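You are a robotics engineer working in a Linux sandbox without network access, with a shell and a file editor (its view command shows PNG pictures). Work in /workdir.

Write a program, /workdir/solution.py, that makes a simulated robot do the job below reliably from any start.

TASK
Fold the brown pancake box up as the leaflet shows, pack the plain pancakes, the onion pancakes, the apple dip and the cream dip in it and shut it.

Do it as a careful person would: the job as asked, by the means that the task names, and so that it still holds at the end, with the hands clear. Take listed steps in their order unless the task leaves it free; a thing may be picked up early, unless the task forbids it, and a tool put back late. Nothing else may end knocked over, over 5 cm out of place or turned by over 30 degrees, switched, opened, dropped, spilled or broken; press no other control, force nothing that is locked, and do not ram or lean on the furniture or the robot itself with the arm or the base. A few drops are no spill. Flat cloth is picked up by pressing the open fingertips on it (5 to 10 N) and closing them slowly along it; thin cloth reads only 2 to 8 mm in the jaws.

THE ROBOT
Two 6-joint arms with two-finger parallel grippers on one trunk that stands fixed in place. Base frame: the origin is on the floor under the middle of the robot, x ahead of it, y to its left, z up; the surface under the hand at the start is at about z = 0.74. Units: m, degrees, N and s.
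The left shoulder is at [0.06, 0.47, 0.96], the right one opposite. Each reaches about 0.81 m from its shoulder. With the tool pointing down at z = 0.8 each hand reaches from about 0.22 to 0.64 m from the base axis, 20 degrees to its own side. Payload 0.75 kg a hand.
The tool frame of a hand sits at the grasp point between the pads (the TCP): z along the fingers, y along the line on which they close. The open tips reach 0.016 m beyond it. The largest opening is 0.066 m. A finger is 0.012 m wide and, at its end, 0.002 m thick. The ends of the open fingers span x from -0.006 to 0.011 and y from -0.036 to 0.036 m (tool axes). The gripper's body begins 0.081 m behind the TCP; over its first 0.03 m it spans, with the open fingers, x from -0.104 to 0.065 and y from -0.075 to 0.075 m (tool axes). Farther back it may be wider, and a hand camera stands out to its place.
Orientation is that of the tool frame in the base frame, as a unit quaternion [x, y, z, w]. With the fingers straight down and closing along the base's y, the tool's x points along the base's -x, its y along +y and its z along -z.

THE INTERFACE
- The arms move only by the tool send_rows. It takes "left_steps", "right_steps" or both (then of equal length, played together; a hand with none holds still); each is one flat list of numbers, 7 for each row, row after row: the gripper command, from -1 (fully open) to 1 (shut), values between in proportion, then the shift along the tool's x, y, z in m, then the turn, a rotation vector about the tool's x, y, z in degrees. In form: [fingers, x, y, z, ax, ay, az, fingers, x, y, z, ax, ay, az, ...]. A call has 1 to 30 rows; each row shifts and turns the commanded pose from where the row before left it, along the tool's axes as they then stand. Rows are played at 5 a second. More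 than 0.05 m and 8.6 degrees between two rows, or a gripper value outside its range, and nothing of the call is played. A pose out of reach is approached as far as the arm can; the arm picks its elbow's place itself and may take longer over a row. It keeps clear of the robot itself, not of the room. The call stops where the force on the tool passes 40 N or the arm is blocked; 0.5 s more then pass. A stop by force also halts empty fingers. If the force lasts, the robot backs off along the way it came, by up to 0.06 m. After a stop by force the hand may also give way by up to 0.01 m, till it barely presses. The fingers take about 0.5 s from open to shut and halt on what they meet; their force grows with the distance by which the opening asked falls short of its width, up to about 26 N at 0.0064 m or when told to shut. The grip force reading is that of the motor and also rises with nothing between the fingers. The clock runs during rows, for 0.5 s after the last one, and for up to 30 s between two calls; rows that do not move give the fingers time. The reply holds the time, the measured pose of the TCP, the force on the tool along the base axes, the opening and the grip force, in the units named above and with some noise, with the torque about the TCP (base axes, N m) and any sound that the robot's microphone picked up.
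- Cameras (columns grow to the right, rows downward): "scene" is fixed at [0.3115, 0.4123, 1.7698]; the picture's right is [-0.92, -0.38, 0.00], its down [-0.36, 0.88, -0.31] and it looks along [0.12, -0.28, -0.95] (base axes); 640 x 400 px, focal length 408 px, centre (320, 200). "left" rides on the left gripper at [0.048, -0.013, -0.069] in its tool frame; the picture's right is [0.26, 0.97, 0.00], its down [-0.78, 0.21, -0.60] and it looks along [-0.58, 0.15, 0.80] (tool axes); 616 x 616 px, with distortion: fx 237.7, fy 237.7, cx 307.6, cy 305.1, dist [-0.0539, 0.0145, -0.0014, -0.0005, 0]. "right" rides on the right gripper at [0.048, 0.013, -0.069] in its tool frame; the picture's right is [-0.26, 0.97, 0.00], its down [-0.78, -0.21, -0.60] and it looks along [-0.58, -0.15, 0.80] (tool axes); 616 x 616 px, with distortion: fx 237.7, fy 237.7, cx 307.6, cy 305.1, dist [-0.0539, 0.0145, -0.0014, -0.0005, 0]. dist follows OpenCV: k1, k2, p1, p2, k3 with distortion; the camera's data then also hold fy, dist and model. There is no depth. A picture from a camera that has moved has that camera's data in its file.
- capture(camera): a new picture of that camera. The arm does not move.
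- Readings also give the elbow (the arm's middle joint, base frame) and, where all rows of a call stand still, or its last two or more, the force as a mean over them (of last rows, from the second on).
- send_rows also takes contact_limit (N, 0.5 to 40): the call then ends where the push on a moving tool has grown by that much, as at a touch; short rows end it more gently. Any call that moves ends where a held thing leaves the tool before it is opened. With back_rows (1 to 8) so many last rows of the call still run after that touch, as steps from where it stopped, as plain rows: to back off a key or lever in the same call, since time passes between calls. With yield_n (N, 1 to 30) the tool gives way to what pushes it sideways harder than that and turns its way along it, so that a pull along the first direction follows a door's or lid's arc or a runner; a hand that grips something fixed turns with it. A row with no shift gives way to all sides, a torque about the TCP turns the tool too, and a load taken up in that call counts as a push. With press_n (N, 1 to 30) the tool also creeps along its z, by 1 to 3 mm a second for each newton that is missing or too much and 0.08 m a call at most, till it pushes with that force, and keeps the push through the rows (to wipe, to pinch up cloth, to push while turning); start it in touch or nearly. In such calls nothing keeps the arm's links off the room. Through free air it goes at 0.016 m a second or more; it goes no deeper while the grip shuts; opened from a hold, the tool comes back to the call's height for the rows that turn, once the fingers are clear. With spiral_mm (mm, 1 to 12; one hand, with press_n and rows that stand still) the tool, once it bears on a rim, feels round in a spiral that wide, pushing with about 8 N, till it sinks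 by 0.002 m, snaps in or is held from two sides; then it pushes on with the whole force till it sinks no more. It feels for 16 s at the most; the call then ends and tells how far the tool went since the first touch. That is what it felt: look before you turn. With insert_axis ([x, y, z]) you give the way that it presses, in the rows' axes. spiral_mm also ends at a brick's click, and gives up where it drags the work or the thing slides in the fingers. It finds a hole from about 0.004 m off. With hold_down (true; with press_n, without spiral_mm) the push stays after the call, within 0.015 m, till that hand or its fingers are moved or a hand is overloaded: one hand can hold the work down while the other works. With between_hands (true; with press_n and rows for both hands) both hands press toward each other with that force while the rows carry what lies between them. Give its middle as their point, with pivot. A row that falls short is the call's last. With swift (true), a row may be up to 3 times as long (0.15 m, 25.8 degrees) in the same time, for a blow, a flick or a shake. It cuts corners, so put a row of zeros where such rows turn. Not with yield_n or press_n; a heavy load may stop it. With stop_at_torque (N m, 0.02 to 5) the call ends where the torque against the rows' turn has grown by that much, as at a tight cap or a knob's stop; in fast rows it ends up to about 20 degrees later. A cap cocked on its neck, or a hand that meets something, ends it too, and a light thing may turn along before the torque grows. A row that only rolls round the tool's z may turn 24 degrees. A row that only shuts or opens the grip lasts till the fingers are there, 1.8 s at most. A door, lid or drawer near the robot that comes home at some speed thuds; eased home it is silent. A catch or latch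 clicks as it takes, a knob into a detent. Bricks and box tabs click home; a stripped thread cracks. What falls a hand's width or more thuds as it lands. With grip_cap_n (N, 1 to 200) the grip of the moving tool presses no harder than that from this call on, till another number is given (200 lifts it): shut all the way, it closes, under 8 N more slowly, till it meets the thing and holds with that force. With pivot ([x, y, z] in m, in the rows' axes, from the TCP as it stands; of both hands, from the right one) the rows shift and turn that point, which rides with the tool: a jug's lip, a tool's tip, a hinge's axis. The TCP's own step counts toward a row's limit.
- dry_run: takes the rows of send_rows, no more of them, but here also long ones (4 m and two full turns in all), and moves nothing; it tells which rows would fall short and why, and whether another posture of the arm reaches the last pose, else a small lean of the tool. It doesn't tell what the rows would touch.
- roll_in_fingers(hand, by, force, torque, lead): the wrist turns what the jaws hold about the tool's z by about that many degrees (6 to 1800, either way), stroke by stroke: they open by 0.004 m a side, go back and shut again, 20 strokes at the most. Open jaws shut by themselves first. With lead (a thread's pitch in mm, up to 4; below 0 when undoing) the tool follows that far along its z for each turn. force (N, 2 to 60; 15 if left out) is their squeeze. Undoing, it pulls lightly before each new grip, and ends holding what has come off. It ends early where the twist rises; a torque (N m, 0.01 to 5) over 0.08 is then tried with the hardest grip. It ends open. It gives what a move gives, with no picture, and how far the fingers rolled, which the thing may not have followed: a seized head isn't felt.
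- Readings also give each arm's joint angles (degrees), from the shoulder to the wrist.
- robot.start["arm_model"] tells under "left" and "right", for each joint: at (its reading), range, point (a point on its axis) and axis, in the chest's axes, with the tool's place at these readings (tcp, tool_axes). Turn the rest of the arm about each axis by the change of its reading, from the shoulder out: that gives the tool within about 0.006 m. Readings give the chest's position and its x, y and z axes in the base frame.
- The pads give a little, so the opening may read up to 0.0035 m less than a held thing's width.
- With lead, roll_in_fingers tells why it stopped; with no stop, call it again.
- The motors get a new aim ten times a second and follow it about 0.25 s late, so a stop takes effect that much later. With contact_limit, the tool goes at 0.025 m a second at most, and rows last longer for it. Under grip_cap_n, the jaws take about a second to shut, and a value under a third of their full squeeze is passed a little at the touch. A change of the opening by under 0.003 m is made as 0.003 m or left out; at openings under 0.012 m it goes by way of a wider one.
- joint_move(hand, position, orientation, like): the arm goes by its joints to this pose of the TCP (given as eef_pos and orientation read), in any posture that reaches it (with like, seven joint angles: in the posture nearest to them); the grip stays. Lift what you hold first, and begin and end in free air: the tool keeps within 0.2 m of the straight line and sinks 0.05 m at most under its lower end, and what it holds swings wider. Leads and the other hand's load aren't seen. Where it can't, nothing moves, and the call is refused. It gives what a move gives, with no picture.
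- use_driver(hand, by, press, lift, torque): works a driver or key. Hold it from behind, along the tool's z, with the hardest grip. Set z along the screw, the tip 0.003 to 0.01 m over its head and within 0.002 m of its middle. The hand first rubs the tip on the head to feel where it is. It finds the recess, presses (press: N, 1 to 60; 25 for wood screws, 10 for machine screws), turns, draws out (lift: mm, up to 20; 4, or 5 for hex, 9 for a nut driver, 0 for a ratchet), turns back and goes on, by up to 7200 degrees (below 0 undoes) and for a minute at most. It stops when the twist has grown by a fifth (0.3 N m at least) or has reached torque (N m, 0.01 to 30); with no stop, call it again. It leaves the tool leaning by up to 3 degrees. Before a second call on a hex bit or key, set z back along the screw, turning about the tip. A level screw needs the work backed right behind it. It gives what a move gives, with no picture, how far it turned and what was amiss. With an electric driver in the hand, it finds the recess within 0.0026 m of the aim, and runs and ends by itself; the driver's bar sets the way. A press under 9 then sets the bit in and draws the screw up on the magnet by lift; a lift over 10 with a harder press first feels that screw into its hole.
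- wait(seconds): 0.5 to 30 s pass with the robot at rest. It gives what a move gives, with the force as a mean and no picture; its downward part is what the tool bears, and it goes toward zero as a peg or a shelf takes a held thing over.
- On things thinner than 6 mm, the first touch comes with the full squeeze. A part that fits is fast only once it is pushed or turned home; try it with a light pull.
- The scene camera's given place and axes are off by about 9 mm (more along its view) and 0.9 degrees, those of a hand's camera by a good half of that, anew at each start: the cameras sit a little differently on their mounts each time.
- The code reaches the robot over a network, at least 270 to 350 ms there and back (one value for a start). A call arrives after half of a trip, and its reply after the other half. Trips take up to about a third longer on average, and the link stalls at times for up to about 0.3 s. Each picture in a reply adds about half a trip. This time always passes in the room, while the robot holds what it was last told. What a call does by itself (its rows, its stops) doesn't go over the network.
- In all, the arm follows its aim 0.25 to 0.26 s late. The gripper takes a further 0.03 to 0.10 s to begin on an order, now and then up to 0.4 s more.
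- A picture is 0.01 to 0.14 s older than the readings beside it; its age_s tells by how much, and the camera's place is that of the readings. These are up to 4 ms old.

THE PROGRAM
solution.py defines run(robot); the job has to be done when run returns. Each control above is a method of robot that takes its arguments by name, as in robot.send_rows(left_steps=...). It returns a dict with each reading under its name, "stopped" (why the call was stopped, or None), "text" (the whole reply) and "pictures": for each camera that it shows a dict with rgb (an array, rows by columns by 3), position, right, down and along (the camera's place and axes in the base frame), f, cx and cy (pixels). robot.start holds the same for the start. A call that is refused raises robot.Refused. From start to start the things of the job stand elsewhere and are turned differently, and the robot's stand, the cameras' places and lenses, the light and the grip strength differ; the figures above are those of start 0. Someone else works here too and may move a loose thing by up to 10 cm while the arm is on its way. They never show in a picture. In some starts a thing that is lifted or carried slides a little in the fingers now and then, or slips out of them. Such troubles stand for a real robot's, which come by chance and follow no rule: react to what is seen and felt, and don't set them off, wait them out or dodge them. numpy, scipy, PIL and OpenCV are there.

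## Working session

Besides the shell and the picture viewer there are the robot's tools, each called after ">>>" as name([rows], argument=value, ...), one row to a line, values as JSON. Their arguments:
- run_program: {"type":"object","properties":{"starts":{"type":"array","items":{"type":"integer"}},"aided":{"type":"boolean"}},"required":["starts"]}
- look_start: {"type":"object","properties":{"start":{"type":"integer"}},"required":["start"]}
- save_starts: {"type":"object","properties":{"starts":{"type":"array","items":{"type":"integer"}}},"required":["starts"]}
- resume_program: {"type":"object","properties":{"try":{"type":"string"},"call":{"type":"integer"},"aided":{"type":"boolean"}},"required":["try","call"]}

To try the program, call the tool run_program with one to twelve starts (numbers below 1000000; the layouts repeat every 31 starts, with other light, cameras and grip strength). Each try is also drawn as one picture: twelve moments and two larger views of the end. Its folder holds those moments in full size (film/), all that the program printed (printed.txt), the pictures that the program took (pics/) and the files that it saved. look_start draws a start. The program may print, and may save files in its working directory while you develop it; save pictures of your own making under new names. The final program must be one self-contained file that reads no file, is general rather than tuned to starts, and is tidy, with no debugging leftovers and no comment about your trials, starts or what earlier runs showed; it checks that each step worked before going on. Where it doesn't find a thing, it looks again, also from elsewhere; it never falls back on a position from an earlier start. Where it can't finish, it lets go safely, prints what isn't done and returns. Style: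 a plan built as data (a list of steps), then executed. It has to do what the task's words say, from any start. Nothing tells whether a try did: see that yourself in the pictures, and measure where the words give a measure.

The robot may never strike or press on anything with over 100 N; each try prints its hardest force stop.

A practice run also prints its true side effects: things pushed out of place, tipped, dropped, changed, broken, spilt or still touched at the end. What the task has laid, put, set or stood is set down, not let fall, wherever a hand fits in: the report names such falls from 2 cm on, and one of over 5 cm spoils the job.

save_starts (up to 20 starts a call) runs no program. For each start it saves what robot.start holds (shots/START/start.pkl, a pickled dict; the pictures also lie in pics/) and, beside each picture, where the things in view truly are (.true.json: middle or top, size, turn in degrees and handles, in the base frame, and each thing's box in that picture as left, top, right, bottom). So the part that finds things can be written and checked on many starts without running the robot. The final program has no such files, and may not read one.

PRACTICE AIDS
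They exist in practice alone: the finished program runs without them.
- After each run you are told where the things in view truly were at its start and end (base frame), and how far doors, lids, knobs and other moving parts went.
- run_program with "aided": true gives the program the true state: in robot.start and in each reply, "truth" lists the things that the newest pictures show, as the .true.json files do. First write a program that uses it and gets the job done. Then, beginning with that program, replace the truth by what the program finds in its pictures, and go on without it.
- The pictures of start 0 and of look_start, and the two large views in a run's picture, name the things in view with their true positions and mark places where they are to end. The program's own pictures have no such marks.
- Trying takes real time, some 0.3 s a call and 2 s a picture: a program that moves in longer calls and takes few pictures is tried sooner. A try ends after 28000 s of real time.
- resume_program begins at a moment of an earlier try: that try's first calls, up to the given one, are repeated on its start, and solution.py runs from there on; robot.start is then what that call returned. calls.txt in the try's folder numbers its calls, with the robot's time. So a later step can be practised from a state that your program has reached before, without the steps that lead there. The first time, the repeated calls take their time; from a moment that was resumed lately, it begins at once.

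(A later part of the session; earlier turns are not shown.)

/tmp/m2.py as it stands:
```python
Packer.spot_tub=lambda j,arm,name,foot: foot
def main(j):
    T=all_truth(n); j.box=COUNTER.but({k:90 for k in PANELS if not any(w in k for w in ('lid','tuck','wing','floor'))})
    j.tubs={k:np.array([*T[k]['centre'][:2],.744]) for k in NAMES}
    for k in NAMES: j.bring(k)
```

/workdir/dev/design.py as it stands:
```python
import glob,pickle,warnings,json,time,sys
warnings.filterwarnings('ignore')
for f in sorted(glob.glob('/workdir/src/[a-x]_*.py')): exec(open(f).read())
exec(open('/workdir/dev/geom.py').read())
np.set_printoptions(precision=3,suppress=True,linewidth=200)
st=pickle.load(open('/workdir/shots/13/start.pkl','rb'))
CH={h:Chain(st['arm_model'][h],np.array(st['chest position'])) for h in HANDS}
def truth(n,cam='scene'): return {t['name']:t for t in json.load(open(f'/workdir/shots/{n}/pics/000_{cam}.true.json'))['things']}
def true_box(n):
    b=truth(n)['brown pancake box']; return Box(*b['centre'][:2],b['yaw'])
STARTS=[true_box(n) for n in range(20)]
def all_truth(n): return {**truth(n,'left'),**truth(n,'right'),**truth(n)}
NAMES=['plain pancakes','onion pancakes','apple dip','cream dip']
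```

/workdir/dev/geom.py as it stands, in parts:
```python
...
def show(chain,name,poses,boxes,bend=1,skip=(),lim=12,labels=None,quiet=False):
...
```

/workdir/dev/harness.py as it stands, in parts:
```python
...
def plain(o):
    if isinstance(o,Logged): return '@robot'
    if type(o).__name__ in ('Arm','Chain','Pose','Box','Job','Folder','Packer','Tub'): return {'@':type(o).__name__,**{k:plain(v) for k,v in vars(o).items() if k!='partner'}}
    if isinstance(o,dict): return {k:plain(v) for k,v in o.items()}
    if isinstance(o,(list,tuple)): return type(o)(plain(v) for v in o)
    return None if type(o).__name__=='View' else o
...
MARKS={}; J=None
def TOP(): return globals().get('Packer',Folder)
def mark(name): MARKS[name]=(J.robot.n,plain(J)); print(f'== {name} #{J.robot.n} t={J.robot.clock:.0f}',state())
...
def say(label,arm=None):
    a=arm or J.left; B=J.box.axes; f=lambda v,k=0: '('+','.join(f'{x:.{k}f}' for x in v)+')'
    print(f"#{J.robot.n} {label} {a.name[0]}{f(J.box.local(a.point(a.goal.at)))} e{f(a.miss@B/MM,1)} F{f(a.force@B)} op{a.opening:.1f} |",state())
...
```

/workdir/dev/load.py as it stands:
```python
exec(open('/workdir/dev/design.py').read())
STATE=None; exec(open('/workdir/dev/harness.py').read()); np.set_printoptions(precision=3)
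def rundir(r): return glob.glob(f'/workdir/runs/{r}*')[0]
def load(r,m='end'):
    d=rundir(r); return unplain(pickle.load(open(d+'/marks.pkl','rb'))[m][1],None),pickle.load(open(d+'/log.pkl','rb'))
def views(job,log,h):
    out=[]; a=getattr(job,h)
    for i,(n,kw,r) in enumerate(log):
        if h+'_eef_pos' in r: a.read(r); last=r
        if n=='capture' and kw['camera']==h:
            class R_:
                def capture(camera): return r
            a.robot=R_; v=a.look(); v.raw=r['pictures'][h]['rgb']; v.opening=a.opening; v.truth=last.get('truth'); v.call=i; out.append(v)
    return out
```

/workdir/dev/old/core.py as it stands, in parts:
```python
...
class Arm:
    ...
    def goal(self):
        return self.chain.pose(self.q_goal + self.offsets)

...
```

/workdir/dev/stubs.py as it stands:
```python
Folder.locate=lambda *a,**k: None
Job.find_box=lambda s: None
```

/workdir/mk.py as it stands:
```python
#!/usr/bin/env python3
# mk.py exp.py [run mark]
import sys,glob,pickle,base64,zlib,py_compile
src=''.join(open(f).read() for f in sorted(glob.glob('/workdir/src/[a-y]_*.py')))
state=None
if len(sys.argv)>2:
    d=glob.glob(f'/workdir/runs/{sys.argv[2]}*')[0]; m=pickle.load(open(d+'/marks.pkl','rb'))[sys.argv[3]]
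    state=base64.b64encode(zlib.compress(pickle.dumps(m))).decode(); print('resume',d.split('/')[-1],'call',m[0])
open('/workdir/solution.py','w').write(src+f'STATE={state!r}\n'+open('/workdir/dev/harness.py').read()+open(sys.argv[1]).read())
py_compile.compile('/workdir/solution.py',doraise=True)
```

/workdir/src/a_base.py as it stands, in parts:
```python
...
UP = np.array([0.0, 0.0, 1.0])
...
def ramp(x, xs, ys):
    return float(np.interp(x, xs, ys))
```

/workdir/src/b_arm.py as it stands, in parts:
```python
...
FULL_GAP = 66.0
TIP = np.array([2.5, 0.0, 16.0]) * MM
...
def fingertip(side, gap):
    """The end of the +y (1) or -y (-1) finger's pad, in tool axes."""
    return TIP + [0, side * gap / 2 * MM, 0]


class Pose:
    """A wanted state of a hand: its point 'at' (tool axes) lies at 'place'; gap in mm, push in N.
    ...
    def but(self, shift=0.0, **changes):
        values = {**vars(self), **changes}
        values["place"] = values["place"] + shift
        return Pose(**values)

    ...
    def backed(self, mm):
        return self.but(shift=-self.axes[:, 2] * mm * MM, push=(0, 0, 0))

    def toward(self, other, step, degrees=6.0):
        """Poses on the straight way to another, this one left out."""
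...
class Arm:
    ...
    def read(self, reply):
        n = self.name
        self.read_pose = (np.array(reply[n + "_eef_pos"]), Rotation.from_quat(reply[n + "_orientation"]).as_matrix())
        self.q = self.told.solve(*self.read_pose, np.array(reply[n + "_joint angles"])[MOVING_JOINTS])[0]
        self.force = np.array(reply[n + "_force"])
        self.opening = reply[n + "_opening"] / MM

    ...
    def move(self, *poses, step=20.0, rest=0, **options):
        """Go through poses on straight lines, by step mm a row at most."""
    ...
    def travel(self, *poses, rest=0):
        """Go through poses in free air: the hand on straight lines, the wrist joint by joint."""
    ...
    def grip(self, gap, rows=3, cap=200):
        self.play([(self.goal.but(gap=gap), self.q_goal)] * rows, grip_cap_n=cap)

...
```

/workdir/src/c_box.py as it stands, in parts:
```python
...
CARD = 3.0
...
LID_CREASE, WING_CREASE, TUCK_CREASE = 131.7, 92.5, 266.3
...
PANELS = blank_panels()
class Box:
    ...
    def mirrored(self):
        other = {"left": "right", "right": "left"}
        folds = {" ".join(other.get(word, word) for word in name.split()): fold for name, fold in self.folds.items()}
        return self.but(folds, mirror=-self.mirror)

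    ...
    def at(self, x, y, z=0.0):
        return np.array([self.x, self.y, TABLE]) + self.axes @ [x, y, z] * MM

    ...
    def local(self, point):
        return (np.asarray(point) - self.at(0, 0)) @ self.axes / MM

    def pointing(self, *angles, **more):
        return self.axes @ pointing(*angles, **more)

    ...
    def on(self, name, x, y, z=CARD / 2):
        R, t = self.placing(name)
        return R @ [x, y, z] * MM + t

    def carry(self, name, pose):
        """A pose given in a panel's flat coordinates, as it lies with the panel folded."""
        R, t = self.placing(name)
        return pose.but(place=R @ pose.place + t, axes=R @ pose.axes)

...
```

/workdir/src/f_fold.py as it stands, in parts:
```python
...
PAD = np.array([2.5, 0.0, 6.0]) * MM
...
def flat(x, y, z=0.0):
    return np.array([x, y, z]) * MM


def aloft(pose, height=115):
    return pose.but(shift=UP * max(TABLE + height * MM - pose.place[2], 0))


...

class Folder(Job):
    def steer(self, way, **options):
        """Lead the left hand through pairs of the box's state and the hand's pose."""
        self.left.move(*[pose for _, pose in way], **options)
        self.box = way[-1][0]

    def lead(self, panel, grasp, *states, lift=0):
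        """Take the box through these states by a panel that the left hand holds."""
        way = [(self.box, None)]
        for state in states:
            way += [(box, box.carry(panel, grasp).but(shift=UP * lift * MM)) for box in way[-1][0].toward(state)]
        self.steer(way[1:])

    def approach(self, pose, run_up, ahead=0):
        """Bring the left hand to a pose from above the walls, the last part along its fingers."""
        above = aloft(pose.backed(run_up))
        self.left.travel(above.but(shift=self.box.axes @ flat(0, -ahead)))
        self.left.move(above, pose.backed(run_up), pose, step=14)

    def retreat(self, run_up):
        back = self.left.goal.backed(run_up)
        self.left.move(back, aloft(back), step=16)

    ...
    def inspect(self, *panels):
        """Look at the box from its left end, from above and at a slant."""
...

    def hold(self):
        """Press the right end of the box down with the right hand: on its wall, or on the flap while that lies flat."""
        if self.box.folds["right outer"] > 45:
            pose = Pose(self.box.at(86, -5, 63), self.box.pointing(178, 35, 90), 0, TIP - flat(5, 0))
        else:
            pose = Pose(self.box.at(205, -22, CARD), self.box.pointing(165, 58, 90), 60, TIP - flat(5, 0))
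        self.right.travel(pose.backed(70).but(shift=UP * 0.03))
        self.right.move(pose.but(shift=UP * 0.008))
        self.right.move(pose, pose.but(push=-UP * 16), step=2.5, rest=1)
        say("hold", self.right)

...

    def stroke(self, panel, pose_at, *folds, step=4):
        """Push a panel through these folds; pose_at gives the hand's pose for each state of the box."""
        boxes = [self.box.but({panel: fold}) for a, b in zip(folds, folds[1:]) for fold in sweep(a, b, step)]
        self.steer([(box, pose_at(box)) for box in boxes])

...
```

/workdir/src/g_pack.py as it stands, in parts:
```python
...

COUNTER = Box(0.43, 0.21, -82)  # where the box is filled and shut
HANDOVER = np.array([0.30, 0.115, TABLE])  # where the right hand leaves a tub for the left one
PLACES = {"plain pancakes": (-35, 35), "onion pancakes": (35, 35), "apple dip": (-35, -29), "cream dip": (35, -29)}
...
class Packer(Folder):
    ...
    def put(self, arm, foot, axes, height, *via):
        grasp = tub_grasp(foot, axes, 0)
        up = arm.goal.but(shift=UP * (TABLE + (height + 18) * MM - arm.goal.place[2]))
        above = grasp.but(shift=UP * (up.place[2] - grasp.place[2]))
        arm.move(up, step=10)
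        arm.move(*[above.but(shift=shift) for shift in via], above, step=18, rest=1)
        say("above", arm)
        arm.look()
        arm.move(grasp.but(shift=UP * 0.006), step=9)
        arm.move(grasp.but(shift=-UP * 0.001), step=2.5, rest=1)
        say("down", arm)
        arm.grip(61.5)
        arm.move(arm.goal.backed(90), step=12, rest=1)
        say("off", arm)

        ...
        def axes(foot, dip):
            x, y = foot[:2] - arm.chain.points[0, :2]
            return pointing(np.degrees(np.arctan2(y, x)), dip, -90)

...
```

>>> resume_program(try="046_start13", call=288, aided=true)

```text
start 13: the program ran to its end; ended at 1016 s after 118 calls; force stops 0; side effects: none; picture: runs/047_start13/film.png
truly, at the start (base frame, m): brown pancake box middle [0.341, 0.166, 0.741], turned -86.0 degrees; plain pancakes middle [0.478, -0.209, 0.757], turned 86.0 degrees; brown pancake box inside top [0.345, 0.166, 0.743], turned -86.0 degrees; onion pancakes middle [0.578, -0.133, 0.757], turned 86.0 degrees; apple dip middle [0.483, -0.127, 0.757], turned 86.0 degrees; cream dip middle [0.573, -0.215, 0.757], turned 86.0 degrees; brown pancake box right front ear middle [0.251, 0.028, 0.741], turned to -0.0 degrees (shut 90.0, open 0.0); brown pancake box front wall middle [0.241, 0.159, 0.741], turned to 0.0 degrees (shut 90.0, open 0.0); brown pancake box right outer wall middle [0.35, 0.031, 0.741], turned to 0.0 degrees (shut 90.0, open 0.0); brown pancake box right wall top middle [0.352, -0.004, 0.741], turned to 0.0 degrees (shut 90.0, open 0.0); small red tray middle [0.528, -0.171, 0.746], turned 86.0 degrees; brown pancake box right inner wall middle [0.355, -0.038, 0.741], turned to 0.0 degrees (shut 90.0, open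 0.0); brown pancake box right back ear middle [0.449, 0.042, 0.741], turned to 0.0 degrees (shut 90.0, open 0.0); brown pancake box back wall middle [0.441, 0.172, 0.741], turned to -0.0 degrees (shut 90.0, open 0.0); brown pancake box left front ear middle [0.233, 0.29, 0.741], turned to -0.0 degrees (shut 90.0, open 0.0); brown pancake box left outer wall middle [0.332, 0.3, 0.741], turned to 0.0 degrees (shut 90.0, open 0.0)
truly, at the end (base frame, m): brown pancake box middle [0.438, 0.205, 0.741], turned -83.0 degrees; plain pancakes middle [0.469, 0.246, 0.756], turned 63.0 degrees; brown pancake box inside top [0.441, 0.206, 0.743], turned -83.0 degrees; onion pancakes middle [0.478, 0.177, 0.756], turned 63.0 degrees; apple dip middle [0.406, 0.238, 0.756], turned 56.0 degrees; cream dip middle [0.416, 0.168, 0.756], turned 66.0 degrees; brown pancake box left wall top middle [0.425, 0.304, 0.804], turned to 93.8 degrees (shut 90.0, open 0.0); brown pancake box left front ear middle [0.387, 0.3, 0.772], turned to 89.6 degrees (shut 90.0, open 0.0); brown pancake box left lid wing middle [0.491, 0.328, 0.874], turned to 1.4 degrees (shut 90.0, open 0.0); brown pancake box lid middle [0.506, 0.214, 0.872], turned to 0.8 degrees (shut 90.0, open 0.0); brown pancake box front wall middle [0.369, 0.196, 0.773], turned to 89.7 degrees (shut 90.0, open 0.0); brown pancake box left inner wall middle [0.425, 0.301, 0.773], turned to 85.5 degrees (shut 90.0, open 0.0); brown pancake box left outer wall middle [0.425, 0.308, 0.773], turned to 89.6 degrees (shut 90.0, open 0.0); brown pancake box tuck flap middle [0.505, 0.214, 0.967], turned to -0.0 degrees (shut 90.0, open 0.0); brown pancake box back wall middle [0.506, 0.214, 0.773], turned to 89.6 degrees (shut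 90.0, open 0.0); brown pancake box right wall top middle [0.45, 0.106, 0.805], turned to 89.9 degrees (shut 90.0, open 0.0)
truly, parts that move: brown pancake box right front ear turns from 90 (shut) to 0 (open) degrees: -0 at the start, -0 to 89.6 on the way, 89.6 at the end; brown pancake box front wall turns from 90 (shut) to 0 (open) degrees: 0 at the start, 0 to 89.7 on the way, 89.7 at the end; brown pancake box right outer wall turns from 90 (shut) to 0 (open) degrees: 0 at the start, 0 to 89.7 on the way, 89.6 at the end; brown pancake box right wall top turns from 90 (shut) to 0 (open) degrees: 0 at the start, 0 to 91.3 on the way, 89.9 at the end; brown pancake box right inner wall turns from 90 (shut) to 0 (open) degrees: 0 at the start, 0 to 89.4 on the way, 89.4 at the end; brown pancake box right back ear turns from 90 (shut) to 0 (open) degrees: 0 at the start, 0 to 89.6 on the way, 89.6 at the end; brown pancake box back wall turns from 90 (shut) to 0 (open) degrees: -0 at the start, -0 to 89.6 on the way, 89.6 at the end; brown pancake box left front ear turns from 90 (shut) to 0 (open) degrees: -0 at the start, -0 to 89.6 on the way, 89.6 at the end
62 down r(75,-142,30) e(-2.8,3.2,13.1) F(17,-11,3) op53.8 | d(7,3,-1) fw=90 rfe=90 lwt=94 riw=89 row=90 rwt=90 liw=86
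#364 off r(94,-156,117) e(-5.2,1.7,13.8) F(-18,9,-4) op61.7 | d(7,3,-1) bw~89 lwt=94 rfe=90 fw=90 liw=86 low=90 rwt=90 lbe=90
apple dip [0.307, 0.114, 0.753] 0 [0. 0. 0.]
#369 around l(72,-145,19) e(-2.1,-1.3,0.7) F(-2,-0,4) op65.9 | d(7,3,-1) fw=90 rfe=90 riw=89 row=90 rwt=90 liw=86 bw=90 low=90 lwt=94
#370 gripped l(72,-146,18) e(-2.0,-1.4,0.0) F(-3,-2,3) op51.7 | d(7,3,-1) fw=90 rfe=90 riw=89 row=90 rwt=90 liw=86 bw=90 low=90 lwt=94
#372 above l(-37,-31,94) e(-2.3,-1.5,2.1) F(-2,-2,-1) op51.7 | d(7,3,-1) lwt=94 fw=90 liw=86 low=90 bw=90 rwt=90 riw=89 rfe=90
#375 down l(-36,-30,22) e(-1.3,-0.7,2.4) F(-1,-0,4) op51.7 | d(7,3,-1) fw=90 liw=86 low=90 lwt=94 bw=90 riw=89 rfe=90 row=90 rwt=90
#377 off l(-36,-30,110) e(-1.0,-0.8,0.5) F(1,2,-6) op61.7 | d(7,3,-1) lwt=94 fw=90 liw=86 low=90 bw=90 rwt=90 riw=89
apple dip [-36.65 -27.74  16.  ] 0
cream dip [0.573, -0.215, 0.757] 0 [0. 0. 0.]
#383 around r(435,78,33) e(-1.0,2.8,11.1) F(4,-12,4) op65.7 | d(7,3,-1) lwt=94 fw=90 liw=86 low=90 bw=90 rwt=90
#384 gripped r(435,80,33) e(-1.5,4.1,11.0) F(2,-6,4) op53.6 | d(7,3,-1) lwt=94 fw=90 liw=86 low=90 bw=90 rwt=90
#386 above r(73,-143,74) e(-4.7,2.4,14.4) F(19,-11,1) op53.6 | d(7,3,-1) fw=90 rfe=90 lwt=94 rwt=90 riw=89 liw=86 row=90 low=90
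#389 down r(73,-143,30) e(-5.1,2.8,12.9) F(8,-4,4) op53.5 | d(7,3,-1) fw=90 rfe=90 lwt=94 riw=89 row=90 rwt=90 liw=86 low=90
#391 off r(96,-157,116) e(-5.5,2.1,13.0) F(-18,10,-3) op61.5 | d(7,3,-1) lwt=94 rfe=90 fw=90 liw=86 low=90 rwt=90 riw=89
cream dip [0.307, 0.12, 0.753] 0 [0.   0.01 0.  ]
#396 around l(68,-144,21) e(-0.1,-0.4,3.5) F(2,1,4) op65.7 | d(7,3,-1) fw=90 rfe=90 riw=89 row=90 rwt=90 liw=86 bw=90 low=90 lwt=94
#397 gripped l(68,-143,21) e(-0.1,0.3,2.9) F(0,-1,6) op53.3 | d(7,3,-1) fw=90 rfe=90 riw=89 row=90 rwt=90 liw=86 bw=90 low=90 lwt=94
#399 above l(32,-29,94) e(-2.8,0.0,1.7) F(-8,-8,1) op53.3 | d(7,3,-1) rwt=90 fw=90 rfe=90 riw=89 row=90 bw=90 lwt=94 liw=86
#402 down l(34,-28,24) e(-1.2,0.7,3.6) F(0,1,7) op53.3 | d(7,3,-1) fw=90 rfe=90 riw=89 row=90 rwt=90 rbe=90 bw=90 liw=86 lfe=90 low=90
#404 off l(34,-29,111) e(-1.0,-0.3,1.1) F(0,1,-6) op61.5 | d(7,3,-1) rwt=90 fw=90 rfe=90 riw=89 row=90 rbe=90 bw=90 lwt=94
cream dip [ 34.04 -26.35  16.  ] 0
== packed #406 t=1016 d(7,3,-1) lwt=94 lfe=90 fw=90 liw=86 low=90 bw=90 rwt=90
== end #406 t=1016 d(7,3,-1) lwt=94 lfe=90 fw=90 liw=86 low=90 bw=90 rwt=90
```

```bash
cd /workdir && cut -c1-95 runs/047_start13/printed.txt | grep -v '^$' | head -50; grep -n "unsure\|anchor" src/*.py | head -20
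```

```text
locate [ 3.7   1.57 -0.32] [0.21 0.16 0.14] 145 {}
#294 looked l(-200,-24,122) e(-1.4,1.4,1.6) F(1,1,5) op65.7 | d(7,2,-1) lwt=94 low=90 liw=86 fw
== seen #294 t=784 d(7,2,-1) lwt=94 low=90 liw=86 fw=90 bw=90 rwt=90 riw=89
plain pancakes [0.478, -0.209, 0.757] 0 [0. 0. 0.]
#301 around r(416,-15,32) e(-1.6,3.0,9.8) F(5,-9,4) op65.9 | d(7,2,-1) lwt=94 low=90 liw=86 fw=
#302 gripped r(414,-13,32) e(-2.9,4.6,10.3) F(3,-8,2) op50.3 | d(7,2,-1) lwt=94 low=90 liw=86 f
#304 above r(75,-144,75) e(-2.4,1.4,14.6) F(21,-12,0) op48.9 | d(7,2,-1) bw~89 fw=90 rfe=90 lwt
#307 down r(76,-144,29) e(-2.0,1.4,12.0) F(19,-11,4) op48.9 | d(7,2,-1) fw=90 rfe=90 lwt=94 riw
#309 off r(94,-155,118) e(-2.6,1.0,13.7) F(-21,12,-4) op61.7 | d(7,2,-1) bw~89 lwt=94 rfe=90 lo
plain pancakes [0.306, 0.113, 0.753] 0 [-0.  0.  0.]
#315 around l(74,-146,20) e(-1.0,-0.3,2.2) F(1,1,4) op65.7 | d(7,2,-1) fw=90 rfe=90 riw=89 row=
#316 gripped l(74,-145,19) e(-1.4,0.1,1.3) F(2,1,5) op50.3 | d(7,2,-1) fw=90 rfe=90 riw=89 row=
#318 above l(-38,35,92) e(-3.0,-0.5,0.5) F(7,7,-6) op48.9 | d(7,2,-1) lwt=94 bw=90 liw=86 low=9
#321 down l(-37,35,22) e(-2.1,-0.2,1.6) F(-6,-6,5) op48.9 | d(7,3,-1) bw=90 lbe=90 liw=86 low=9
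#323 off l(-36,-3,102) e(-1.4,-0.0,0.1) F(8,7,-6) op61.7 | d(7,3,-1) lwt=94 liw=86 low=90 fw=90
plain pancakes [-36.92  35.77  16.  ] 0
onion pancakes [0.578, -0.133, 0.757] 0 [0. 0. 0.]
#329 around r(355,95,35) e(-0.0,3.5,13.3) F(8,-13,4) op65.8 | d(7,3,-1) lwt=94 fw=90 liw=86 low
#330 gripped r(354,97,36) e(-1.3,5.9,14.1) F(6,-11,3) op49.7 | d(7,3,-1) lwt=94 fw=90 liw=86 lo
#332 above r(73,-143,74) e(-4.5,2.0,14.0) F(18,-11,1) op48.4 | d(7,3,-1) fw=90 rfe=90 lwt=94 rw
#335 down r(73,-143,30) e(-4.5,2.2,13.4) F(13,-9,6) op48.4 | d(7,3,-1) fw=90 rfe=90 lwt=94 riw=
#337 off r(99,-158,115) e(-5.0,2.2,13.2) F(-17,9,-4) op61.5 | d(7,3,-1) lwt=94 rfe=90 fw=90 liw
onion pancakes [0.306, 0.116, 0.753] 0 [-0.    0.01  0.  ]
#342 around l(72,-146,19) e(0.1,-0.8,0.8) F(2,0,4) op65.8 | d(7,3,-1) fw=90 rfe=90 riw=89 row=9
#343 gripped l(72,-145,18) e(-0.3,-0.1,0.4) F(2,1,4) op50.3 | d(7,3,-1) fw=90 rfe=90 riw=89 row
#345 above l(33,37,94) e(-2.3,1.7,2.4) F(-4,-3,-2) op48.9 | d(7,3,-1) bw=90 rwt=90 riw=89 row=9
#348 down l(33,35,21) e(-2.3,0.1,1.4) F(-1,-1,5) op48.9 | d(7,3,-1) bw=90 rbe=90 riw=89 row=90 
#350 off l(34,-5,102) e(-1.4,-1.8,0.5) F(9,7,-5) op61.9 | d(7,3,-1) rwt=90 riw=89 row=90 fw=90 
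onion pancakes [32.67 36.29 16.  ] 0
apple dip [0.483, -0.127, 0.757] 0 [0. 0. 0.]
#356 around r(332,-1,34) e(-4.3,1.0,12.1) F(6,-10,4) op65.9 | d(7,3,-1) lwt=94 fw=90 liw=86 low
#357 gripped r(332,1,35) e(-4.8,3.0,12.7) F(4,-6,2) op53.8 | d(7,3,-1) lwt=94 fw=90 liw=86 low=
#359 above r(76,-143,74) e(-2.1,2.6,13.7) F(20,-12,1) op53.8 | d(7,3,-1) fw=90 lwt=94 rwt=90 ri
#362 down r(75,-142,30) e(-2.8,3.2,13.1) F(17,-11,3) op53.8 | d(7,3,-1) fw=90 rfe=90 lwt=94 riw
#364 off r(94,-156,117) e(-5.2,1.7,13.8) F(-18,9,-4) op61.7 | d(7,3,-1) bw~89 lwt=94 rfe=90 fw=
apple dip [0.307, 0.114, 0.753] 0 [0. 0. 0.]
#369 around l(72,-145,19) e(-2.1,-1.3,0.7) F(-2,-0,4) op65.9 | d(7,3,-1) fw=90 rfe=90 riw=89 ro
#370 gripped l(72,-146,18) e(-2.0,-1.4,0.0) F(-3,-2,3) op51.7 | d(7,3,-1) fw=90 rfe=90 riw=89 r
#372 above l(-37,-31,94) e(-2.3,-1.5,2.1) F(-2,-2,-1) op51.7 | d(7,3,-1) lwt=94 fw=90 liw=86 lo
#375 down l(-36,-30,22) e(-1.3,-0.7,2.4) F(-1,-0,4) op51.7 | d(7,3,-1) fw=90 liw=86 low=90 lwt=
#377 off l(-36,-30,110) e(-1.0,-0.8,0.5) F(1,2,-6) op61.7 | d(7,3,-1) lwt=94 fw=90 liw=86 low=9
apple dip [-36.65 -27.74  16.  ] 0
cream dip [0.573, -0.215, 0.757] 0 [0. 0. 0.]
#383 around r(435,78,33) e(-1.0,2.8,11.1) F(4,-12,4) op65.7 | d(7,3,-1) lwt=94 fw=90 liw=86 low
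#384 gripped r(435,80,33) e(-1.5,4.1,11.0) F(2,-6,4) op53.6 | d(7,3,-1) lwt=94 fw=90 liw=86 low
#386 above r(73,-143,74) e(-4.7,2.4,14.4) F(19,-11,1) op53.6 | d(7,3,-1) fw=90 rfe=90 lwt=94 rw
#389 down r(73,-143,30) e(-5.1,2.8,12.9) F(8,-4,4) op53.5 | d(7,3,-1) fw=90 rfe=90 lwt=94 riw=8
#391 off r(96,-157,116) e(-5.5,2.1,13.0) F(-18,10,-3) op61.5 | d(7,3,-1) lwt=94 rfe=90 fw=90 li
cream dip [0.307, 0.12, 0.753] 0 [0.   0.01 0.  ]
#396 around l(68,-144,21) e(-0.1,-0.4,3.5) F(2,1,4) op65.7 | d(7,3,-1) fw=90 rfe=90 riw=89 row=
src/b_arm.py:137:        self.partner, self.unsure, self.clicks = None, False, 0
src/b_arm.py:218:        self.unsure = True
src/b_arm.py:239:        if self.unsure:
src/b_arm.py:240:            self.anchor(self.goal, self.q_goal)
src/b_arm.py:258:    def anchor(self, pose, q=None):
src/b_arm.py:265:        self.unsure = False
src/e_job.py:28:        arm.anchor(poses[0])
```

View /workdir/runs/047_start13/film.png

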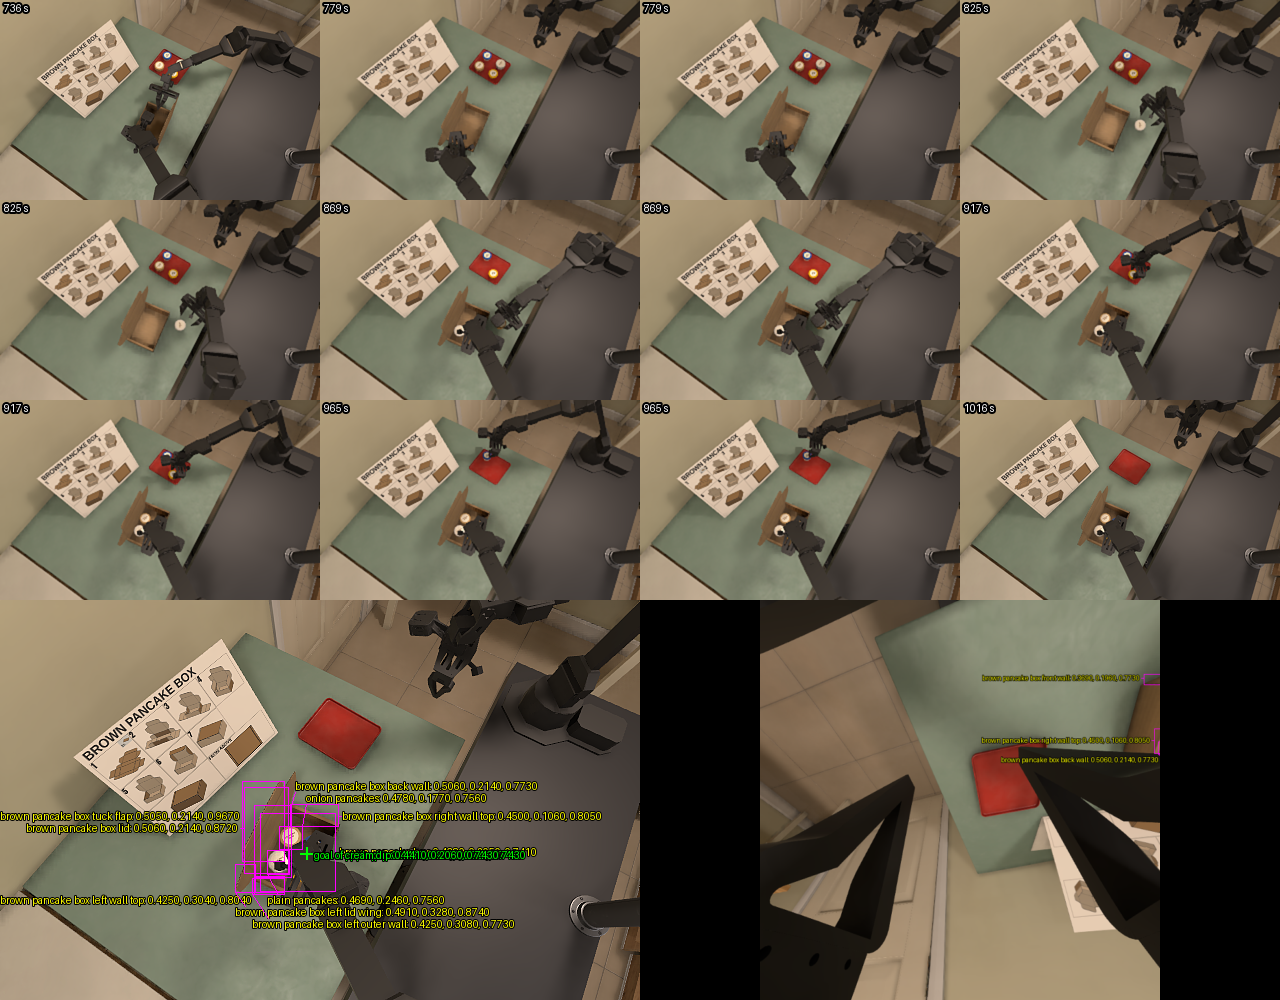

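```bash
cd /workdir
python3 - <<'E'
s=open('src/f_fold.py').read()
s=s.replace('''class Folder(Job):
    def steer(self, way, **options):
        """Lead the left hand through pairs of the box's state and the hand's pose."""
        self.left.move(''','''class Folder(Job):
    @property
    def worker(self):
        """The arm at the box's left end; the other one holds the box."""
        return self.left if self.box.axes[1, 0] < 0 else self.right

    def steer(self, way, **options):
        """Lead the working hand through pairs of the box's state and the hand's pose."""
        self.worker.move(''')
s=s.replace('''        self.left.travel(above.but(shift=self.box.axes @ flat(0, -ahead)))
        self.left.move(above''','''        self.worker.travel(above.but(shift=self.box.axes @ flat(0, -ahead)))
        self.worker.move(above''')
s=s.replace('''        back = self.left.goal.backed(run_up)
        self.left.move(back, aloft(back), step=16)''','''        back = self.worker.goal.backed(run_up)
        self.worker.move(back, aloft(back), step=16)''')
a=s.index('    def hold(self'); b=s.index('    def stroke')
s=s[:a]+'''    def hold(self, x=86, y=-5):
        """Press the right end of the box down: on its wall, or on the flap while that lies flat."""
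        arm = self.worker.partner
        if self.box.folds["right outer"] > 45:
            pose = Pose(self.box.at(x, y, 63), self.box.pointing(178, 35, 90), 0, TIP - flat(5, 0))
        else:
            pose = Pose(self.box.at(205, -22, CARD), self.box.pointing(165, 58, 90), 60, TIP - flat(5, 0))
        arm.travel(pose.backed(70).but(shift=UP * 0.03))
        arm.move(pose.but(shift=UP * 0.008))
        arm.move(pose, pose.but(push=-UP * 16), step=2.5, rest=1)
        say("hold", arm)

    def unhold(self):
        arm = self.worker.partner
        pose = arm.goal.but(push=(0, 0, 0))
        arm.move(pose, pose.but(shift=UP * 0.02), step=7)
        arm.move(pose.backed(70).but(shift=UP * 0.03))

'''+s[b:]
open('src/f_fold.py','w').write(s)
s=open('src/b_arm.py').read()
s=s.replace("        if self.unsure:\n","        if self.unsure or np.linalg.norm(self.miss) > 0.008:\n")
open('src/b_arm.py','w').write(s)
E
cat > /tmp/t.py <<'E'
exec(open('/workdir/dev/design.py').read())
B=COUNTER.but({k:90 for k in PANELS if not any(w in k for w in ('lid','tuck','wing','floor'))})
for slant in (30,45):
  for roll in (0,180):
    print('slant',slant,'roll',roll)
    g=Pose(flat(-60,300,1.5),pointing(-slant,0,roll),0,PAD); ts=[0,30,60,90,110,125,140]
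    bs=[B.but({'tuck':t}) for t in ts]
    show(CH['left'],'left',[b.carry('tuck',g) for b in bs],bs,skip=('tuck',),labels=ts)
E
python3 /tmp/t.py
```

```text
slant 30 roll 0
    0 q [  2  18 103  68  67  66]  tuck:6(finger)
   30 q [  4   9 120  85  53  25]  tuck:6(finger)
   60 q [  6  10 133 115  55 -29]  tuck:6(finger)
   90 q [  7  21 137 133  75 -74]  tuck:6(finger)
  110 q [  6  32 134 134  90 -97]  tuck:6(finger)
  125 q [   6   39  129  131   99 -112]  tuck:6(finger) left wing:8(rail)
  140 q [   5   45  122  126  105 -125]  lid:6(tip) tuck:6(finger) left wing:0(finger)
slant 30 roll 180
    0 q [   2   17  103   67   67 -113]  tuck:6(finger)
   30 q [   4    9  120   85   53 -154]  tuck:6(finger)
   60 q [   6    9  134  116   54 -175] MISS 0.119 tuck:6(finger)
   90 q [   7   21  138  134   75 -175] MISS 0.279 tuck:6(finger)
  110 q [   7   32  135  135   91 -175] MISS 0.359 tuck:6(finger)
  125 q [   6   40  129  132  100 -175] MISS 0.411 tuck:6(finger) left wing:10(rail)
  140 q [   5   46  122  128  106 -175] MISS 0.457 lid:10(finger) tuck:6(finger) left outer:10(cam) left rim:9(cam) left inner:12(cam) left wing:0(rail)
slant 45 roll 0
    0 q [ 6 15 98 50 64 82]  tuck:7(finger)
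   30 q [ 10   3 120  70  37  44]  tuck:7(finger)
   60 q [ 14   3 137 134  36 -38]  tuck:7(finger)
   90 q [ 17  19 144 159  73 -84]  tuck:7(finger)
  110 q [  16   34  139  157   97 -102]  tuck:7(finger)
  125 q [  14   44  132  152  110 -114]  tuck:7(finger) left outer:9(rail) left rim:8(rail) left inner:12(rail)
  140 q [  12   51  123  144  118 -126]  lid:11(tip) tuck:7(finger) left back ear:6(rail) left outer:1(rail) left rim:2(rail) left inner:8(rail) left wing:4(rail)
slant 45 roll 180
    0 q [  7  15  97  49  64 -97]  tuck:7(finger)
   30 q [  11    3  120   69   36 -135]  tuck:7(finger)
   60 q [  15    2  138  136   35 -175] MISS 0.153 tuck:7(finger)
   90 q [  18   19  144  160   74 -175] MISS 0.311 tuck:7(finger)
  110 q [  17   34  139  159   98 -175] MISS 0.373 tuck:7(finger)
  125 q [  15   44  132  153  111 -175] MISS 0.416 tuck:7(finger)
  140 q [  13   52  123  146  119 -175] MISS 0.458 tuck:7(finger) left back ear:7(cam) left outer:2(cam) left rim:1(cam) left inner:1(cam) left wing:6(rail)
```

```bash
cd /workdir && cat > src/h_lid.py <<'E'


# ---------------------------------------------------------------- the lid

class Closer(Packer):
    def bend_tuck(self, most=125):
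        """Take the lid's end flap by its faces and bend it over."""
        arm = self.left
        grasp = Pose(flat(-62, 297, CARD / 2), pointing(-40, 0), 0, PAD)
        around = self.box.carry("tuck", grasp.but(gap=36))
        arm.travel(around.backed(60).but(shift=self.box.axes @ flat(0, -20)))
        arm.move(around.backed(60), around, step=12)
        arm.grip(0)
        say("gripped")
        self.lead("tuck", grasp, self.box.but({"tuck": most}))
        say("bent")
        self.lead("tuck", grasp, self.box.but({"tuck": 75}))
        say("eased")
        arm.grip(24)
        arm.move(arm.goal.backed(60), step=12)
        say("off")

    def swing_wing(self, most=162):
        def pose_at(box):
            fold = box.folds["left wing"]
            axes = box.pointing(ramp(fold, [0, 160], [-5, 40]), 20)
            return Pose(box.on("left wing", -130, 181, -ramp(fold, [0, 50], [10, 4])), axes, 0)

        arm, start = self.worker, -20
        behind = pose_at(self.box.but({"left wing": start}))
        arm.travel(behind.backed(70).but(shift=self.box.axes @ flat(0, -50)))
        arm.move(behind.backed(70), behind, step=14)
        say("behind", arm)
        self.stroke("left wing", pose_at, start, 30, step=4)
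        say("broken", arm)
        self.stroke("left wing", pose_at, 30, most, step=5)
        say("swung", arm)
        self.stroke("left wing", pose_at, most, 78, step=4)
        say("eased", arm)
        self.box = self.box.but({"left wing": 92})
        self.retreat(70)

    def on_lid(self, box, dip, gap):
        """The far finger's tip on the lid, with the near one over the end flap."""
        return Pose(box.on("lid", -20, TUCK_CREASE - 35, 0), box.pointing(90, dip), gap, fingertip(1, gap))

    def astride(self, box):
        """One fingertip on the lid and the other on its end flap."""
        x, y, z = box.local(box.on("lid", -20, TUCK_CREASE - 35, 0)) - box.local(box.on("tuck", -20, TUCK_CREASE + 35, 0))
        return self.on_lid(box, np.degrees(np.arctan2(y, z)), np.hypot(y, z))

    def lower_lid(self):
        def pose_at(box):
            fold = box.folds["lid"]
            return self.on_lid(box, ramp(fold, [0, 45], [100, 92]), FULL_GAP).but(shift=UP * ramp(fold, [0, 30], [0.02, 0]))

        start = pose_at(self.box.but({"lid": -5}))
        self.left.travel(start.backed(60))
        self.left.move(start, step=12)
        say("behind")
        self.stroke("lid", pose_at, -5, 22, step=2)
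        say("broken")
        self.stroke("lid", pose_at, 22, 45, step=2)
        say("lowered")

    def tuck_in(self):
        states = [self.box.but({"lid": lid, "tuck": tuck}) for lid, tuck in [(48, 75), (52, 92), (56, 109), (64, 110), (71, 108)]]
        for box in states:
            self.steer([(b, self.astride(b)) for b in self.box.toward(box, degrees=3)])
            say("astride")
        self.left.move(self.on_lid(self.box, 88, 60), step=6)
        say("freed")
        self.steer([(b, self.on_lid(b, 88, FULL_GAP)) for b in self.box.toward(self.box.but({"lid": 89, "tuck": 90}), degrees=2)])
        say("down")
        self.left.move(self.left.goal.but(push=-UP * 12), rest=2)
        say("pushed")
        self.left.move(self.left.goal.backed(50), step=8)
        say("off")
E
sed -i "s/globals().get('Packer',Folder)/Closer/; s/'Folder','Packer'/'Folder','Packer','Closer'/g" dev/harness.py
cat > ex/o.py <<'E'
def main(j):
    j.inspect()
    j.hold(86,-42); j.bend_tuck(); mark('tuck')
    j.swing_wing(); mark('lw')
    j.unhold(); j.box=j.box.mirrored(); j.hold(86,-42); j.swing_wing(); j.unhold(); j.box=j.box.mirrored(); mark('rw')
    j.hold(86,-42); j.lower_lid(); j.unhold(); mark('low'); j.tuck_in(); mark('shut')
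E
V=1 python3 dev/mock.py ex/o.py 047_start13 packed 2>&1 | cut -c1-220
```

```text
looked [-15.  11. 126.  53.  58.  46.] [-200.  -20.  120.]
hold [49. 57. 61. 67. 39. 84.] [ 83. -42.  67.]
  ! l bend_tuck:13 tuck:6(finger@0/3)
gripped [ 4. 19. 95. 58. 65. 75.] [-54.  77. 223.]
  ! l bend_tuck:15 tuck:6(finger@31/32)
bent [   9.   41.  130.  147.  101. -115.] [-54.  56. 185.]
  ! l bend_tuck:17 tuck:6(finger@0/13)
eased [ 10.  11. 137. 141.  51. -60.] [-54.  53. 206.]
off [  2.   3. 147. 133.  55. -57.] [-100.   16.  217.]
== tuck calls 16 t 39
behind [-10.  41.  95.  74.  78. 130.] [-124.   97.  113.]
broken [-12.  34. 112.  81.  71. 122.] [-129.   61.  114.]
swung [ 12.  24. 136. 147.  51.  98.] [-59.  56. 114.]
eased [ -7.  26. 129. 101.  62. 112.] [-106.   37.  115.]
== lw calls 22 t 65
hold [  1.  25. 133.  88.  52.  23.] [ 83. -42.  67.]
TROUBLE the right arm does not reach [0.536 0.034 0.877] ['swing_wing:32', 'move:232', 'joints:183', 'reached:179']
== end calls 28 t 80
```

```bash
cd /workdir && sed -i 's/ramp(fold, \[0, 160\], \[-5, 40\]), 20)/ramp(fold, [30, 160], [5, 40]), 20)/' src/h_lid.py && V=1 python3 dev/mock.py ex/o.py 047_start13 packed 2>&1 | cut -c1-220 | tail -32
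```

```text
looked [-15.  11. 126.  53.  58.  46.] [-200.  -20.  120.]
hold [49. 57. 61. 67. 39. 84.] [ 83. -42.  67.]
  ! l bend_tuck:13 tuck:6(finger@0/3)
gripped [ 4. 19. 95. 58. 65. 75.] [-54.  77. 223.]
  ! l bend_tuck:15 tuck:6(finger@31/32)
bent [   9.   41.  130.  147.  101. -115.] [-54.  56. 185.]
  ! l bend_tuck:17 tuck:6(finger@0/13)
eased [ 10.  11. 137. 141.  51. -60.] [-54.  53. 206.]
off [  2.   3. 147. 133.  55. -57.] [-100.   16.  217.]
== tuck calls 16 t 39
behind [-11.  37. 105.  82.  71. 126.] [-124.   97.  113.]
broken [-12.  33. 114.  83.  70. 121.] [-129.   61.  114.]
swung [ 12.  24. 136. 147.  51.  98.] [-59.  56. 114.]
eased [ -6.  26. 129. 102.  61. 112.] [-106.   37.  115.]
== lw calls 22 t 65
hold [  1.  25. 133.  88.  52.  23.] [ 83. -42.  67.]
TROUBLE the right arm does not reach [0.547 0.075 0.862] ['swing_wing:32', 'move:232', 'joints:183', 'reached:179']
== end calls 28 t 80
```

```bash
cd /workdir && sed -i 's/COUNTER = Box(0.43, 0.21, -82)/COUNTER = Box(0.42, 0.205, -86)/; s/HANDOVER = np.array(\[0.30, 0.115/HANDOVER = np.array([0.285, 0.12/' src/g_pack.py && python3 dev/mock.py /tmp/m2.py 0 9 12 13 2>&1 | grep -v '^==' | grep -v 'put:3[0-9]  LIMIT' | cut -c1-200 | sort | uniq -c | head -30; sed -i 's/^    j.inspect()$/    j.inspect(); j.carry_box(COUNTER.x,COUNTER.y,j.box.yaw-COUNTER.yaw); j.inspect(); mark("moved")/' ex/o.py;  V=1 python3 dev/mock.py ex/o.py 047_start13 packed 2>&1 | cut -c1-220 | tail -32
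```

```text
      1   ! r bring:49/pick:21  LIMIT 5 [42. 65. 44. -0. 37. -0.]
      1   ! r bring:49/pick:21  Q5 17
      1   ! r bring:49/pick:21 easel:-17(tip@6/8) LIMIT 6 [36. 64. 45. -0. 38. -0.]
      1   ! r bring:49/pick:21 easel:4(tip@6/8)
      1   ! r bring:49/pick:21 right wing:7(d405@4/8)
      1   ! r bring:49/pick:23  LIMIT 5 [42. 65. 44. -0. 37. -0.]
      1   ! r bring:49/pick:23  Q5 17
      1   ! r bring:49/pick:23 easel:2(tip@0/5) LIMIT 6 [36. 64. 45. -0. 38. -0.]
      1   ! r bring:49/pick:23 right wing:7(d405@0/5)
      1   ! r bring:50/put:30  Q5 19
      1   ! r bring:50/put:30 easel:5(tip@0/4) LIMIT 7 [36. 63. 46. -0. 39. -0.]
      1   ! r bring:50/put:30 right wing:8(d405@0/4)
      1   ! r bring:50/put:31  Q5 11
      1   ! r bring:50/put:31  Q5 12
      1   ! r bring:50/put:38 guard:5(rail@3/9)
      1   ! r bring:50/put:38 guard:6(rail@3/9)
      1 start 0
      1 start 12
      1 start 13
      1 start 9
looked [-15.  11. 126.  53.  58.  46.] [-200.  -20.  120.]
gripped [ 28.  20. 120.  -8.  30.  41.] [-100.  -20.   36.]
carried [ 29.  18. 122.  -7.  30.  38.] [-100.  -20.   42.]
down [ 30.  10. 121.  -6.  39.  37.] [-100.  -30.   95.]
looked [-14.  12. 125.  51.  60.  45.] [-200.  -20.  120.]
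== moved calls 17 t 30
hold [51. 53. 71. 75. 32. 79.] [ 83. -42.  67.]
  ! l bend_tuck:13 tuck:6(finger@0/3)
gripped [ 5. 19. 95. 57. 67. 74.] [-54.  77. 223.]
  ! l bend_tuck:15 tuck:6(finger@31/32)
bent [   9.   41.  130.  144.  101. -114.] [-54.  56. 185.]
  ! l bend_tuck:17 tuck:6(finger@0/13)
eased [ 10.  11. 137. 137.  53. -58.] [-54.  53. 206.]
off [  1.   3. 146. 128.  57. -56.] [-100.   16.  217.]
== tuck calls 28 t 59
behind [ -9.  38. 103.  80.  72. 127.] [-124.   97.  113.]
broken [-10.  34. 112.  81.  72. 122.] [-129.   61.  114.]
swung [ 12.  24. 136. 143.  52.  99.] [-59.  56. 114.]
eased [ -6.  27. 128.  99.  63. 113.] [-106.   37.  115.]
== lw calls 34 t 84
hold [  1.  25. 133.  85.  53.  24.] [ 83. -42.  67.]
  ! r swing_wing:32  LIMIT 5 [ 38.  65.  46.  80.  47. 168.]
behind [ 38.  65.  46.  80.  47. 168.] [-124.   97.  113.]
  ! r swing_wing:34/stroke:168  LIMIT 5 [ 38.  65.  46.  80.  47. 168.]
broken [ 39.  57.  63.  89.  44. 156.] [-129.   61.  114.]
TROUBLE the right arm does not reach [0.475 0.147 0.854] ['swing_wing:36', 'stroke:168', 'steer2:63', 'steer:35', 'move:232', 'joints:183', 'reached:179']
== end calls 42 t 106
```

```bash
cd /workdir && sed -i 's/ramp(fold, \[30, 160\], \[5, 40\]), 20)/ramp(fold, [30, 160], [5, 20]), 20)/' src/h_lid.py && sed -i 's/\[above.but(shift=shift) for shift in via\]/[up.but(place=above.place + shift) for shift in via]/' src/g_pack.py &&  V=1 python3 dev/mock.py ex/o.py 047_start13 packed 2>&1 | cut -c1-220 | tail -n +15
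```

```text
== tuck calls 28 t 59
behind [ -9.  38. 103.  80.  72. 127.] [-124.   97.  113.]
broken [-10.  34. 112.  81.  72. 122.] [-129.   61.  114.]
swung [  3.  28. 125. 108.  58. 114.] [-59.  56. 114.]
eased [ -7.  29. 123.  90.  66. 116.] [-106.   37.  115.]
== lw calls 34 t 84
hold [  1.  25. 133.  85.  53.  24.] [ 83. -42.  67.]
  ! r swing_wing:32  LIMIT 5 [ 38.  65.  46.  80.  47. 168.]
behind [ 38.  65.  46.  80.  47. 168.] [-124.   97.  113.]
  ! r swing_wing:34/stroke:168  LIMIT 5 [ 38.  65.  46.  80.  47. 168.]
broken [ 39.  57.  63.  89.  44. 156.] [-129.   61.  114.]
swung [ 50.  59.  57. 100.  22. 157.] [-59.  56. 114.]
eased [ 44.  53.  70.  99.  36. 150.] [-106.   37.  115.]
== rw calls 47 t 123
hold [51. 53. 71. 75. 32. 79.] [ 83. -42.  67.]
  ! l lower_lid:58 tuck:0(tip@17/26)
behind [ 28.  33.  64.   8.  89. -62.] [-20.  52. 189.]
broken [ 32.  23.  84.   7.  75. -58.] [-20.   6. 167.]
lowered [ 36.  18.  97.   4.  63. -54.] [-20. -29. 139.]
== low calls 56 t 150
astride [ 35.  21.  94.   7.  68. -57.] [-20. -28. 138.]
astride [ 39.  16. 104.  -2.  53. -48.] [-20. -29. 127.]
astride [ 44.  13. 113. -17.  41. -32.] [-20. -29. 117.]
astride [ 48.  12. 120. -35.  34. -12.] [-20. -35. 103.]
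astride [ 52.  14. 124. -51.  31.   6.] [-20. -40.  89.]
freed [ 40.  17. 107.   1.  51. -49.] [-20. -51. 100.]
down [ 41.  20. 111.   1.  46. -48.] [-20. -61.  70.]
pushed [ 41.  20. 111.   1.  46. -48.] [-20. -61.  70.]
off [ 41.  14. 108.   1.  54. -48.] [-20. -63. 120.]
== shut calls 65 t 166
== end calls 65 t 166
```

```bash
cd /workdir && python3 - <<'E'
s=open('src/h_lid.py').read()
s=s.replace("ramp(fold, [30, 160], [5, 20]), 20)","ramp(fold, [30, 160], [5, 20]), 20, -25)")
a=s.index('    def lower_lid'); b=s.index('        for box in states')
s=s[:a]+'''    def lower_lid(self):
        """Push the lid half shut, so that its wings enter the box."""
        def pose_at(box):
            return self.on_lid(box, ramp(box.folds["lid"], [0, 45], [104, 90]), 0)

        start = pose_at(self.box.but({"lid": -9}))
        self.left.travel(start.but(shift=UP * 0.07))
        self.left.move(start, step=12)
        say("behind")
        self.stroke("lid", pose_at, -9, 22, step=2)
        say("broken")
        self.stroke("lid", pose_at, 22, 44, step=2)
        say("lowered")
        self.unhold()
        self.stroke("lid", pose_at, 44, 66, step=2)
        say("far")
        self.stroke("lid", pose_at, 66, 38, step=2)
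        say("eased")
        self.box = self.box.but({"lid": 48, "tuck": 78})
        self.left.move(self.left.goal.backed(60), step=12)

    def tuck_in(self):
        start = self.astride(self.box)
        around = Pose(start.tcp, start.axes, FULL_GAP, np.zeros(3))
        self.left.move(around.backed(60), around, step=10)
        states = [self.box.but({"lid": lid, "tuck": tuck}) for lid, tuck in [(52, 92), (56, 109), (64, 110), (71, 108)]]
'''+s[b:]
open('src/h_lid.py','w').write(s)
E
sed -i "s/j.lower_lid(); j.unhold();/j.lower_lid();/" ex/o.py; V=1 python3 dev/mock.py ex/o.py 047_start13 packed 2>&1 | cut -c1-220 | tail -n +16
```

```text
behind [ -9.  38. 103.  80.  72. 152.] [-124.   97.  113.]
broken [-10.  33. 112.  80.  72. 147.] [-129.   61.  114.]
swung [  3.  28. 125. 108.  58. 139.] [-59.  56. 114.]
eased [ -7.  29. 123.  90.  66. 142.] [-106.   37.  115.]
== lw calls 34 t 85
hold [  1.  25. 133.  85.  53.  24.] [ 83. -42.  67.]
  ! r swing_wing:31  LIMIT 3 [ 35.  45.  82.  93.  48. 172.]
TROUBLE the right arm does not reach [0.499 0.021 0.877] ['swing_wing:32', 'move:232', 'joints:183', 'reached:179']
== end calls 40 t 101
```

```bash
cd /workdir && sed -i 's/\[5, 20\]), 20, -25)/[5, 20]), 20, 25)/' src/h_lid.py; V=1 python3 dev/mock.py ex/o.py 047_start13 packed 2>&1 | cut -c1-220 | tail -n +16;  ./mk.py ex/o.py 047_start13 packed
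```

```text
behind [ -9.  38. 103.  80.  72. 102.] [-124.   97.  113.]
broken [-10.  34. 112.  81.  72.  97.] [-129.   61.  114.]
swung [  3.  28. 125. 108.  58.  88.] [-59.  56. 114.]
eased [ -7.  29. 123.  90.  66.  91.] [-106.   37.  115.]
== lw calls 34 t 83
hold [  1.  25. 133.  85.  53.  24.] [ 83. -42.  67.]
  ! r swing_wing:32  LIMIT 5 [ 38.  65.  46.  80.  47. 143.]
behind [ 38.  65.  46.  80.  47. 143.] [-124.   97.  113.]
  ! r swing_wing:34/stroke:168  LIMIT 5 [ 38.  65.  46.  80.  47. 143.]
broken [ 39.  57.  63.  89.  45. 131.] [-129.   61.  114.]
swung [ 50.  59.  57. 100.  22. 132.] [-59.  56. 114.]
eased [ 44.  53.  70. 100.  36. 124.] [-106.   37.  115.]
== rw calls 47 t 121
hold [51. 53. 71. 75. 32. 79.] [ 83. -42.  67.]
  ! l lower_lid:58 tuck:0(tip@13/26) ELBOW 29
  ! l lower_lid:59  ELBOW 33
behind [ 25.  46.  47.  10.  97. -64.] [-20.  92. 162.]
  ! l lower_lid:61/stroke:168 tuck:4(finger@0/17)
broken [ 30.  30.  75.   7.  78. -61.] [-20.  39. 158.]
lowered [ 34.  22.  92.   3.  64. -56.] [-20.   6. 139.]
far [ 36.  21.  99.   3.  57. -54.] [-20. -18. 109.]
eased [ 33.  24.  88.   4.  68. -58.] [-20.  14. 146.]
== low calls 59 t 156
astride [ 39.  16. 104.  -2.  53. -48.] [-20. -29. 127.]
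astride [ 44.  13. 113. -17.  41. -32.] [-20. -29. 117.]
astride [ 48.  12. 120. -35.  34. -12.] [-20. -35. 103.]
astride [ 52.  14. 124. -51.  31.   6.] [-20. -40.  89.]
freed [ 40.  17. 107.   1.  51. -49.] [-20. -51. 100.]
down [ 41.  20. 111.   1.  46. -48.] [-20. -61.  70.]
pushed [ 41.  20. 111.   1.  46. -48.] [-20. -61.  70.]
off [ 41.  14. 108.   1.  54. -48.] [-20. -63. 120.]
== shut calls 68 t 174
== end calls 68 t 174
resume 047_start13 call 406
```

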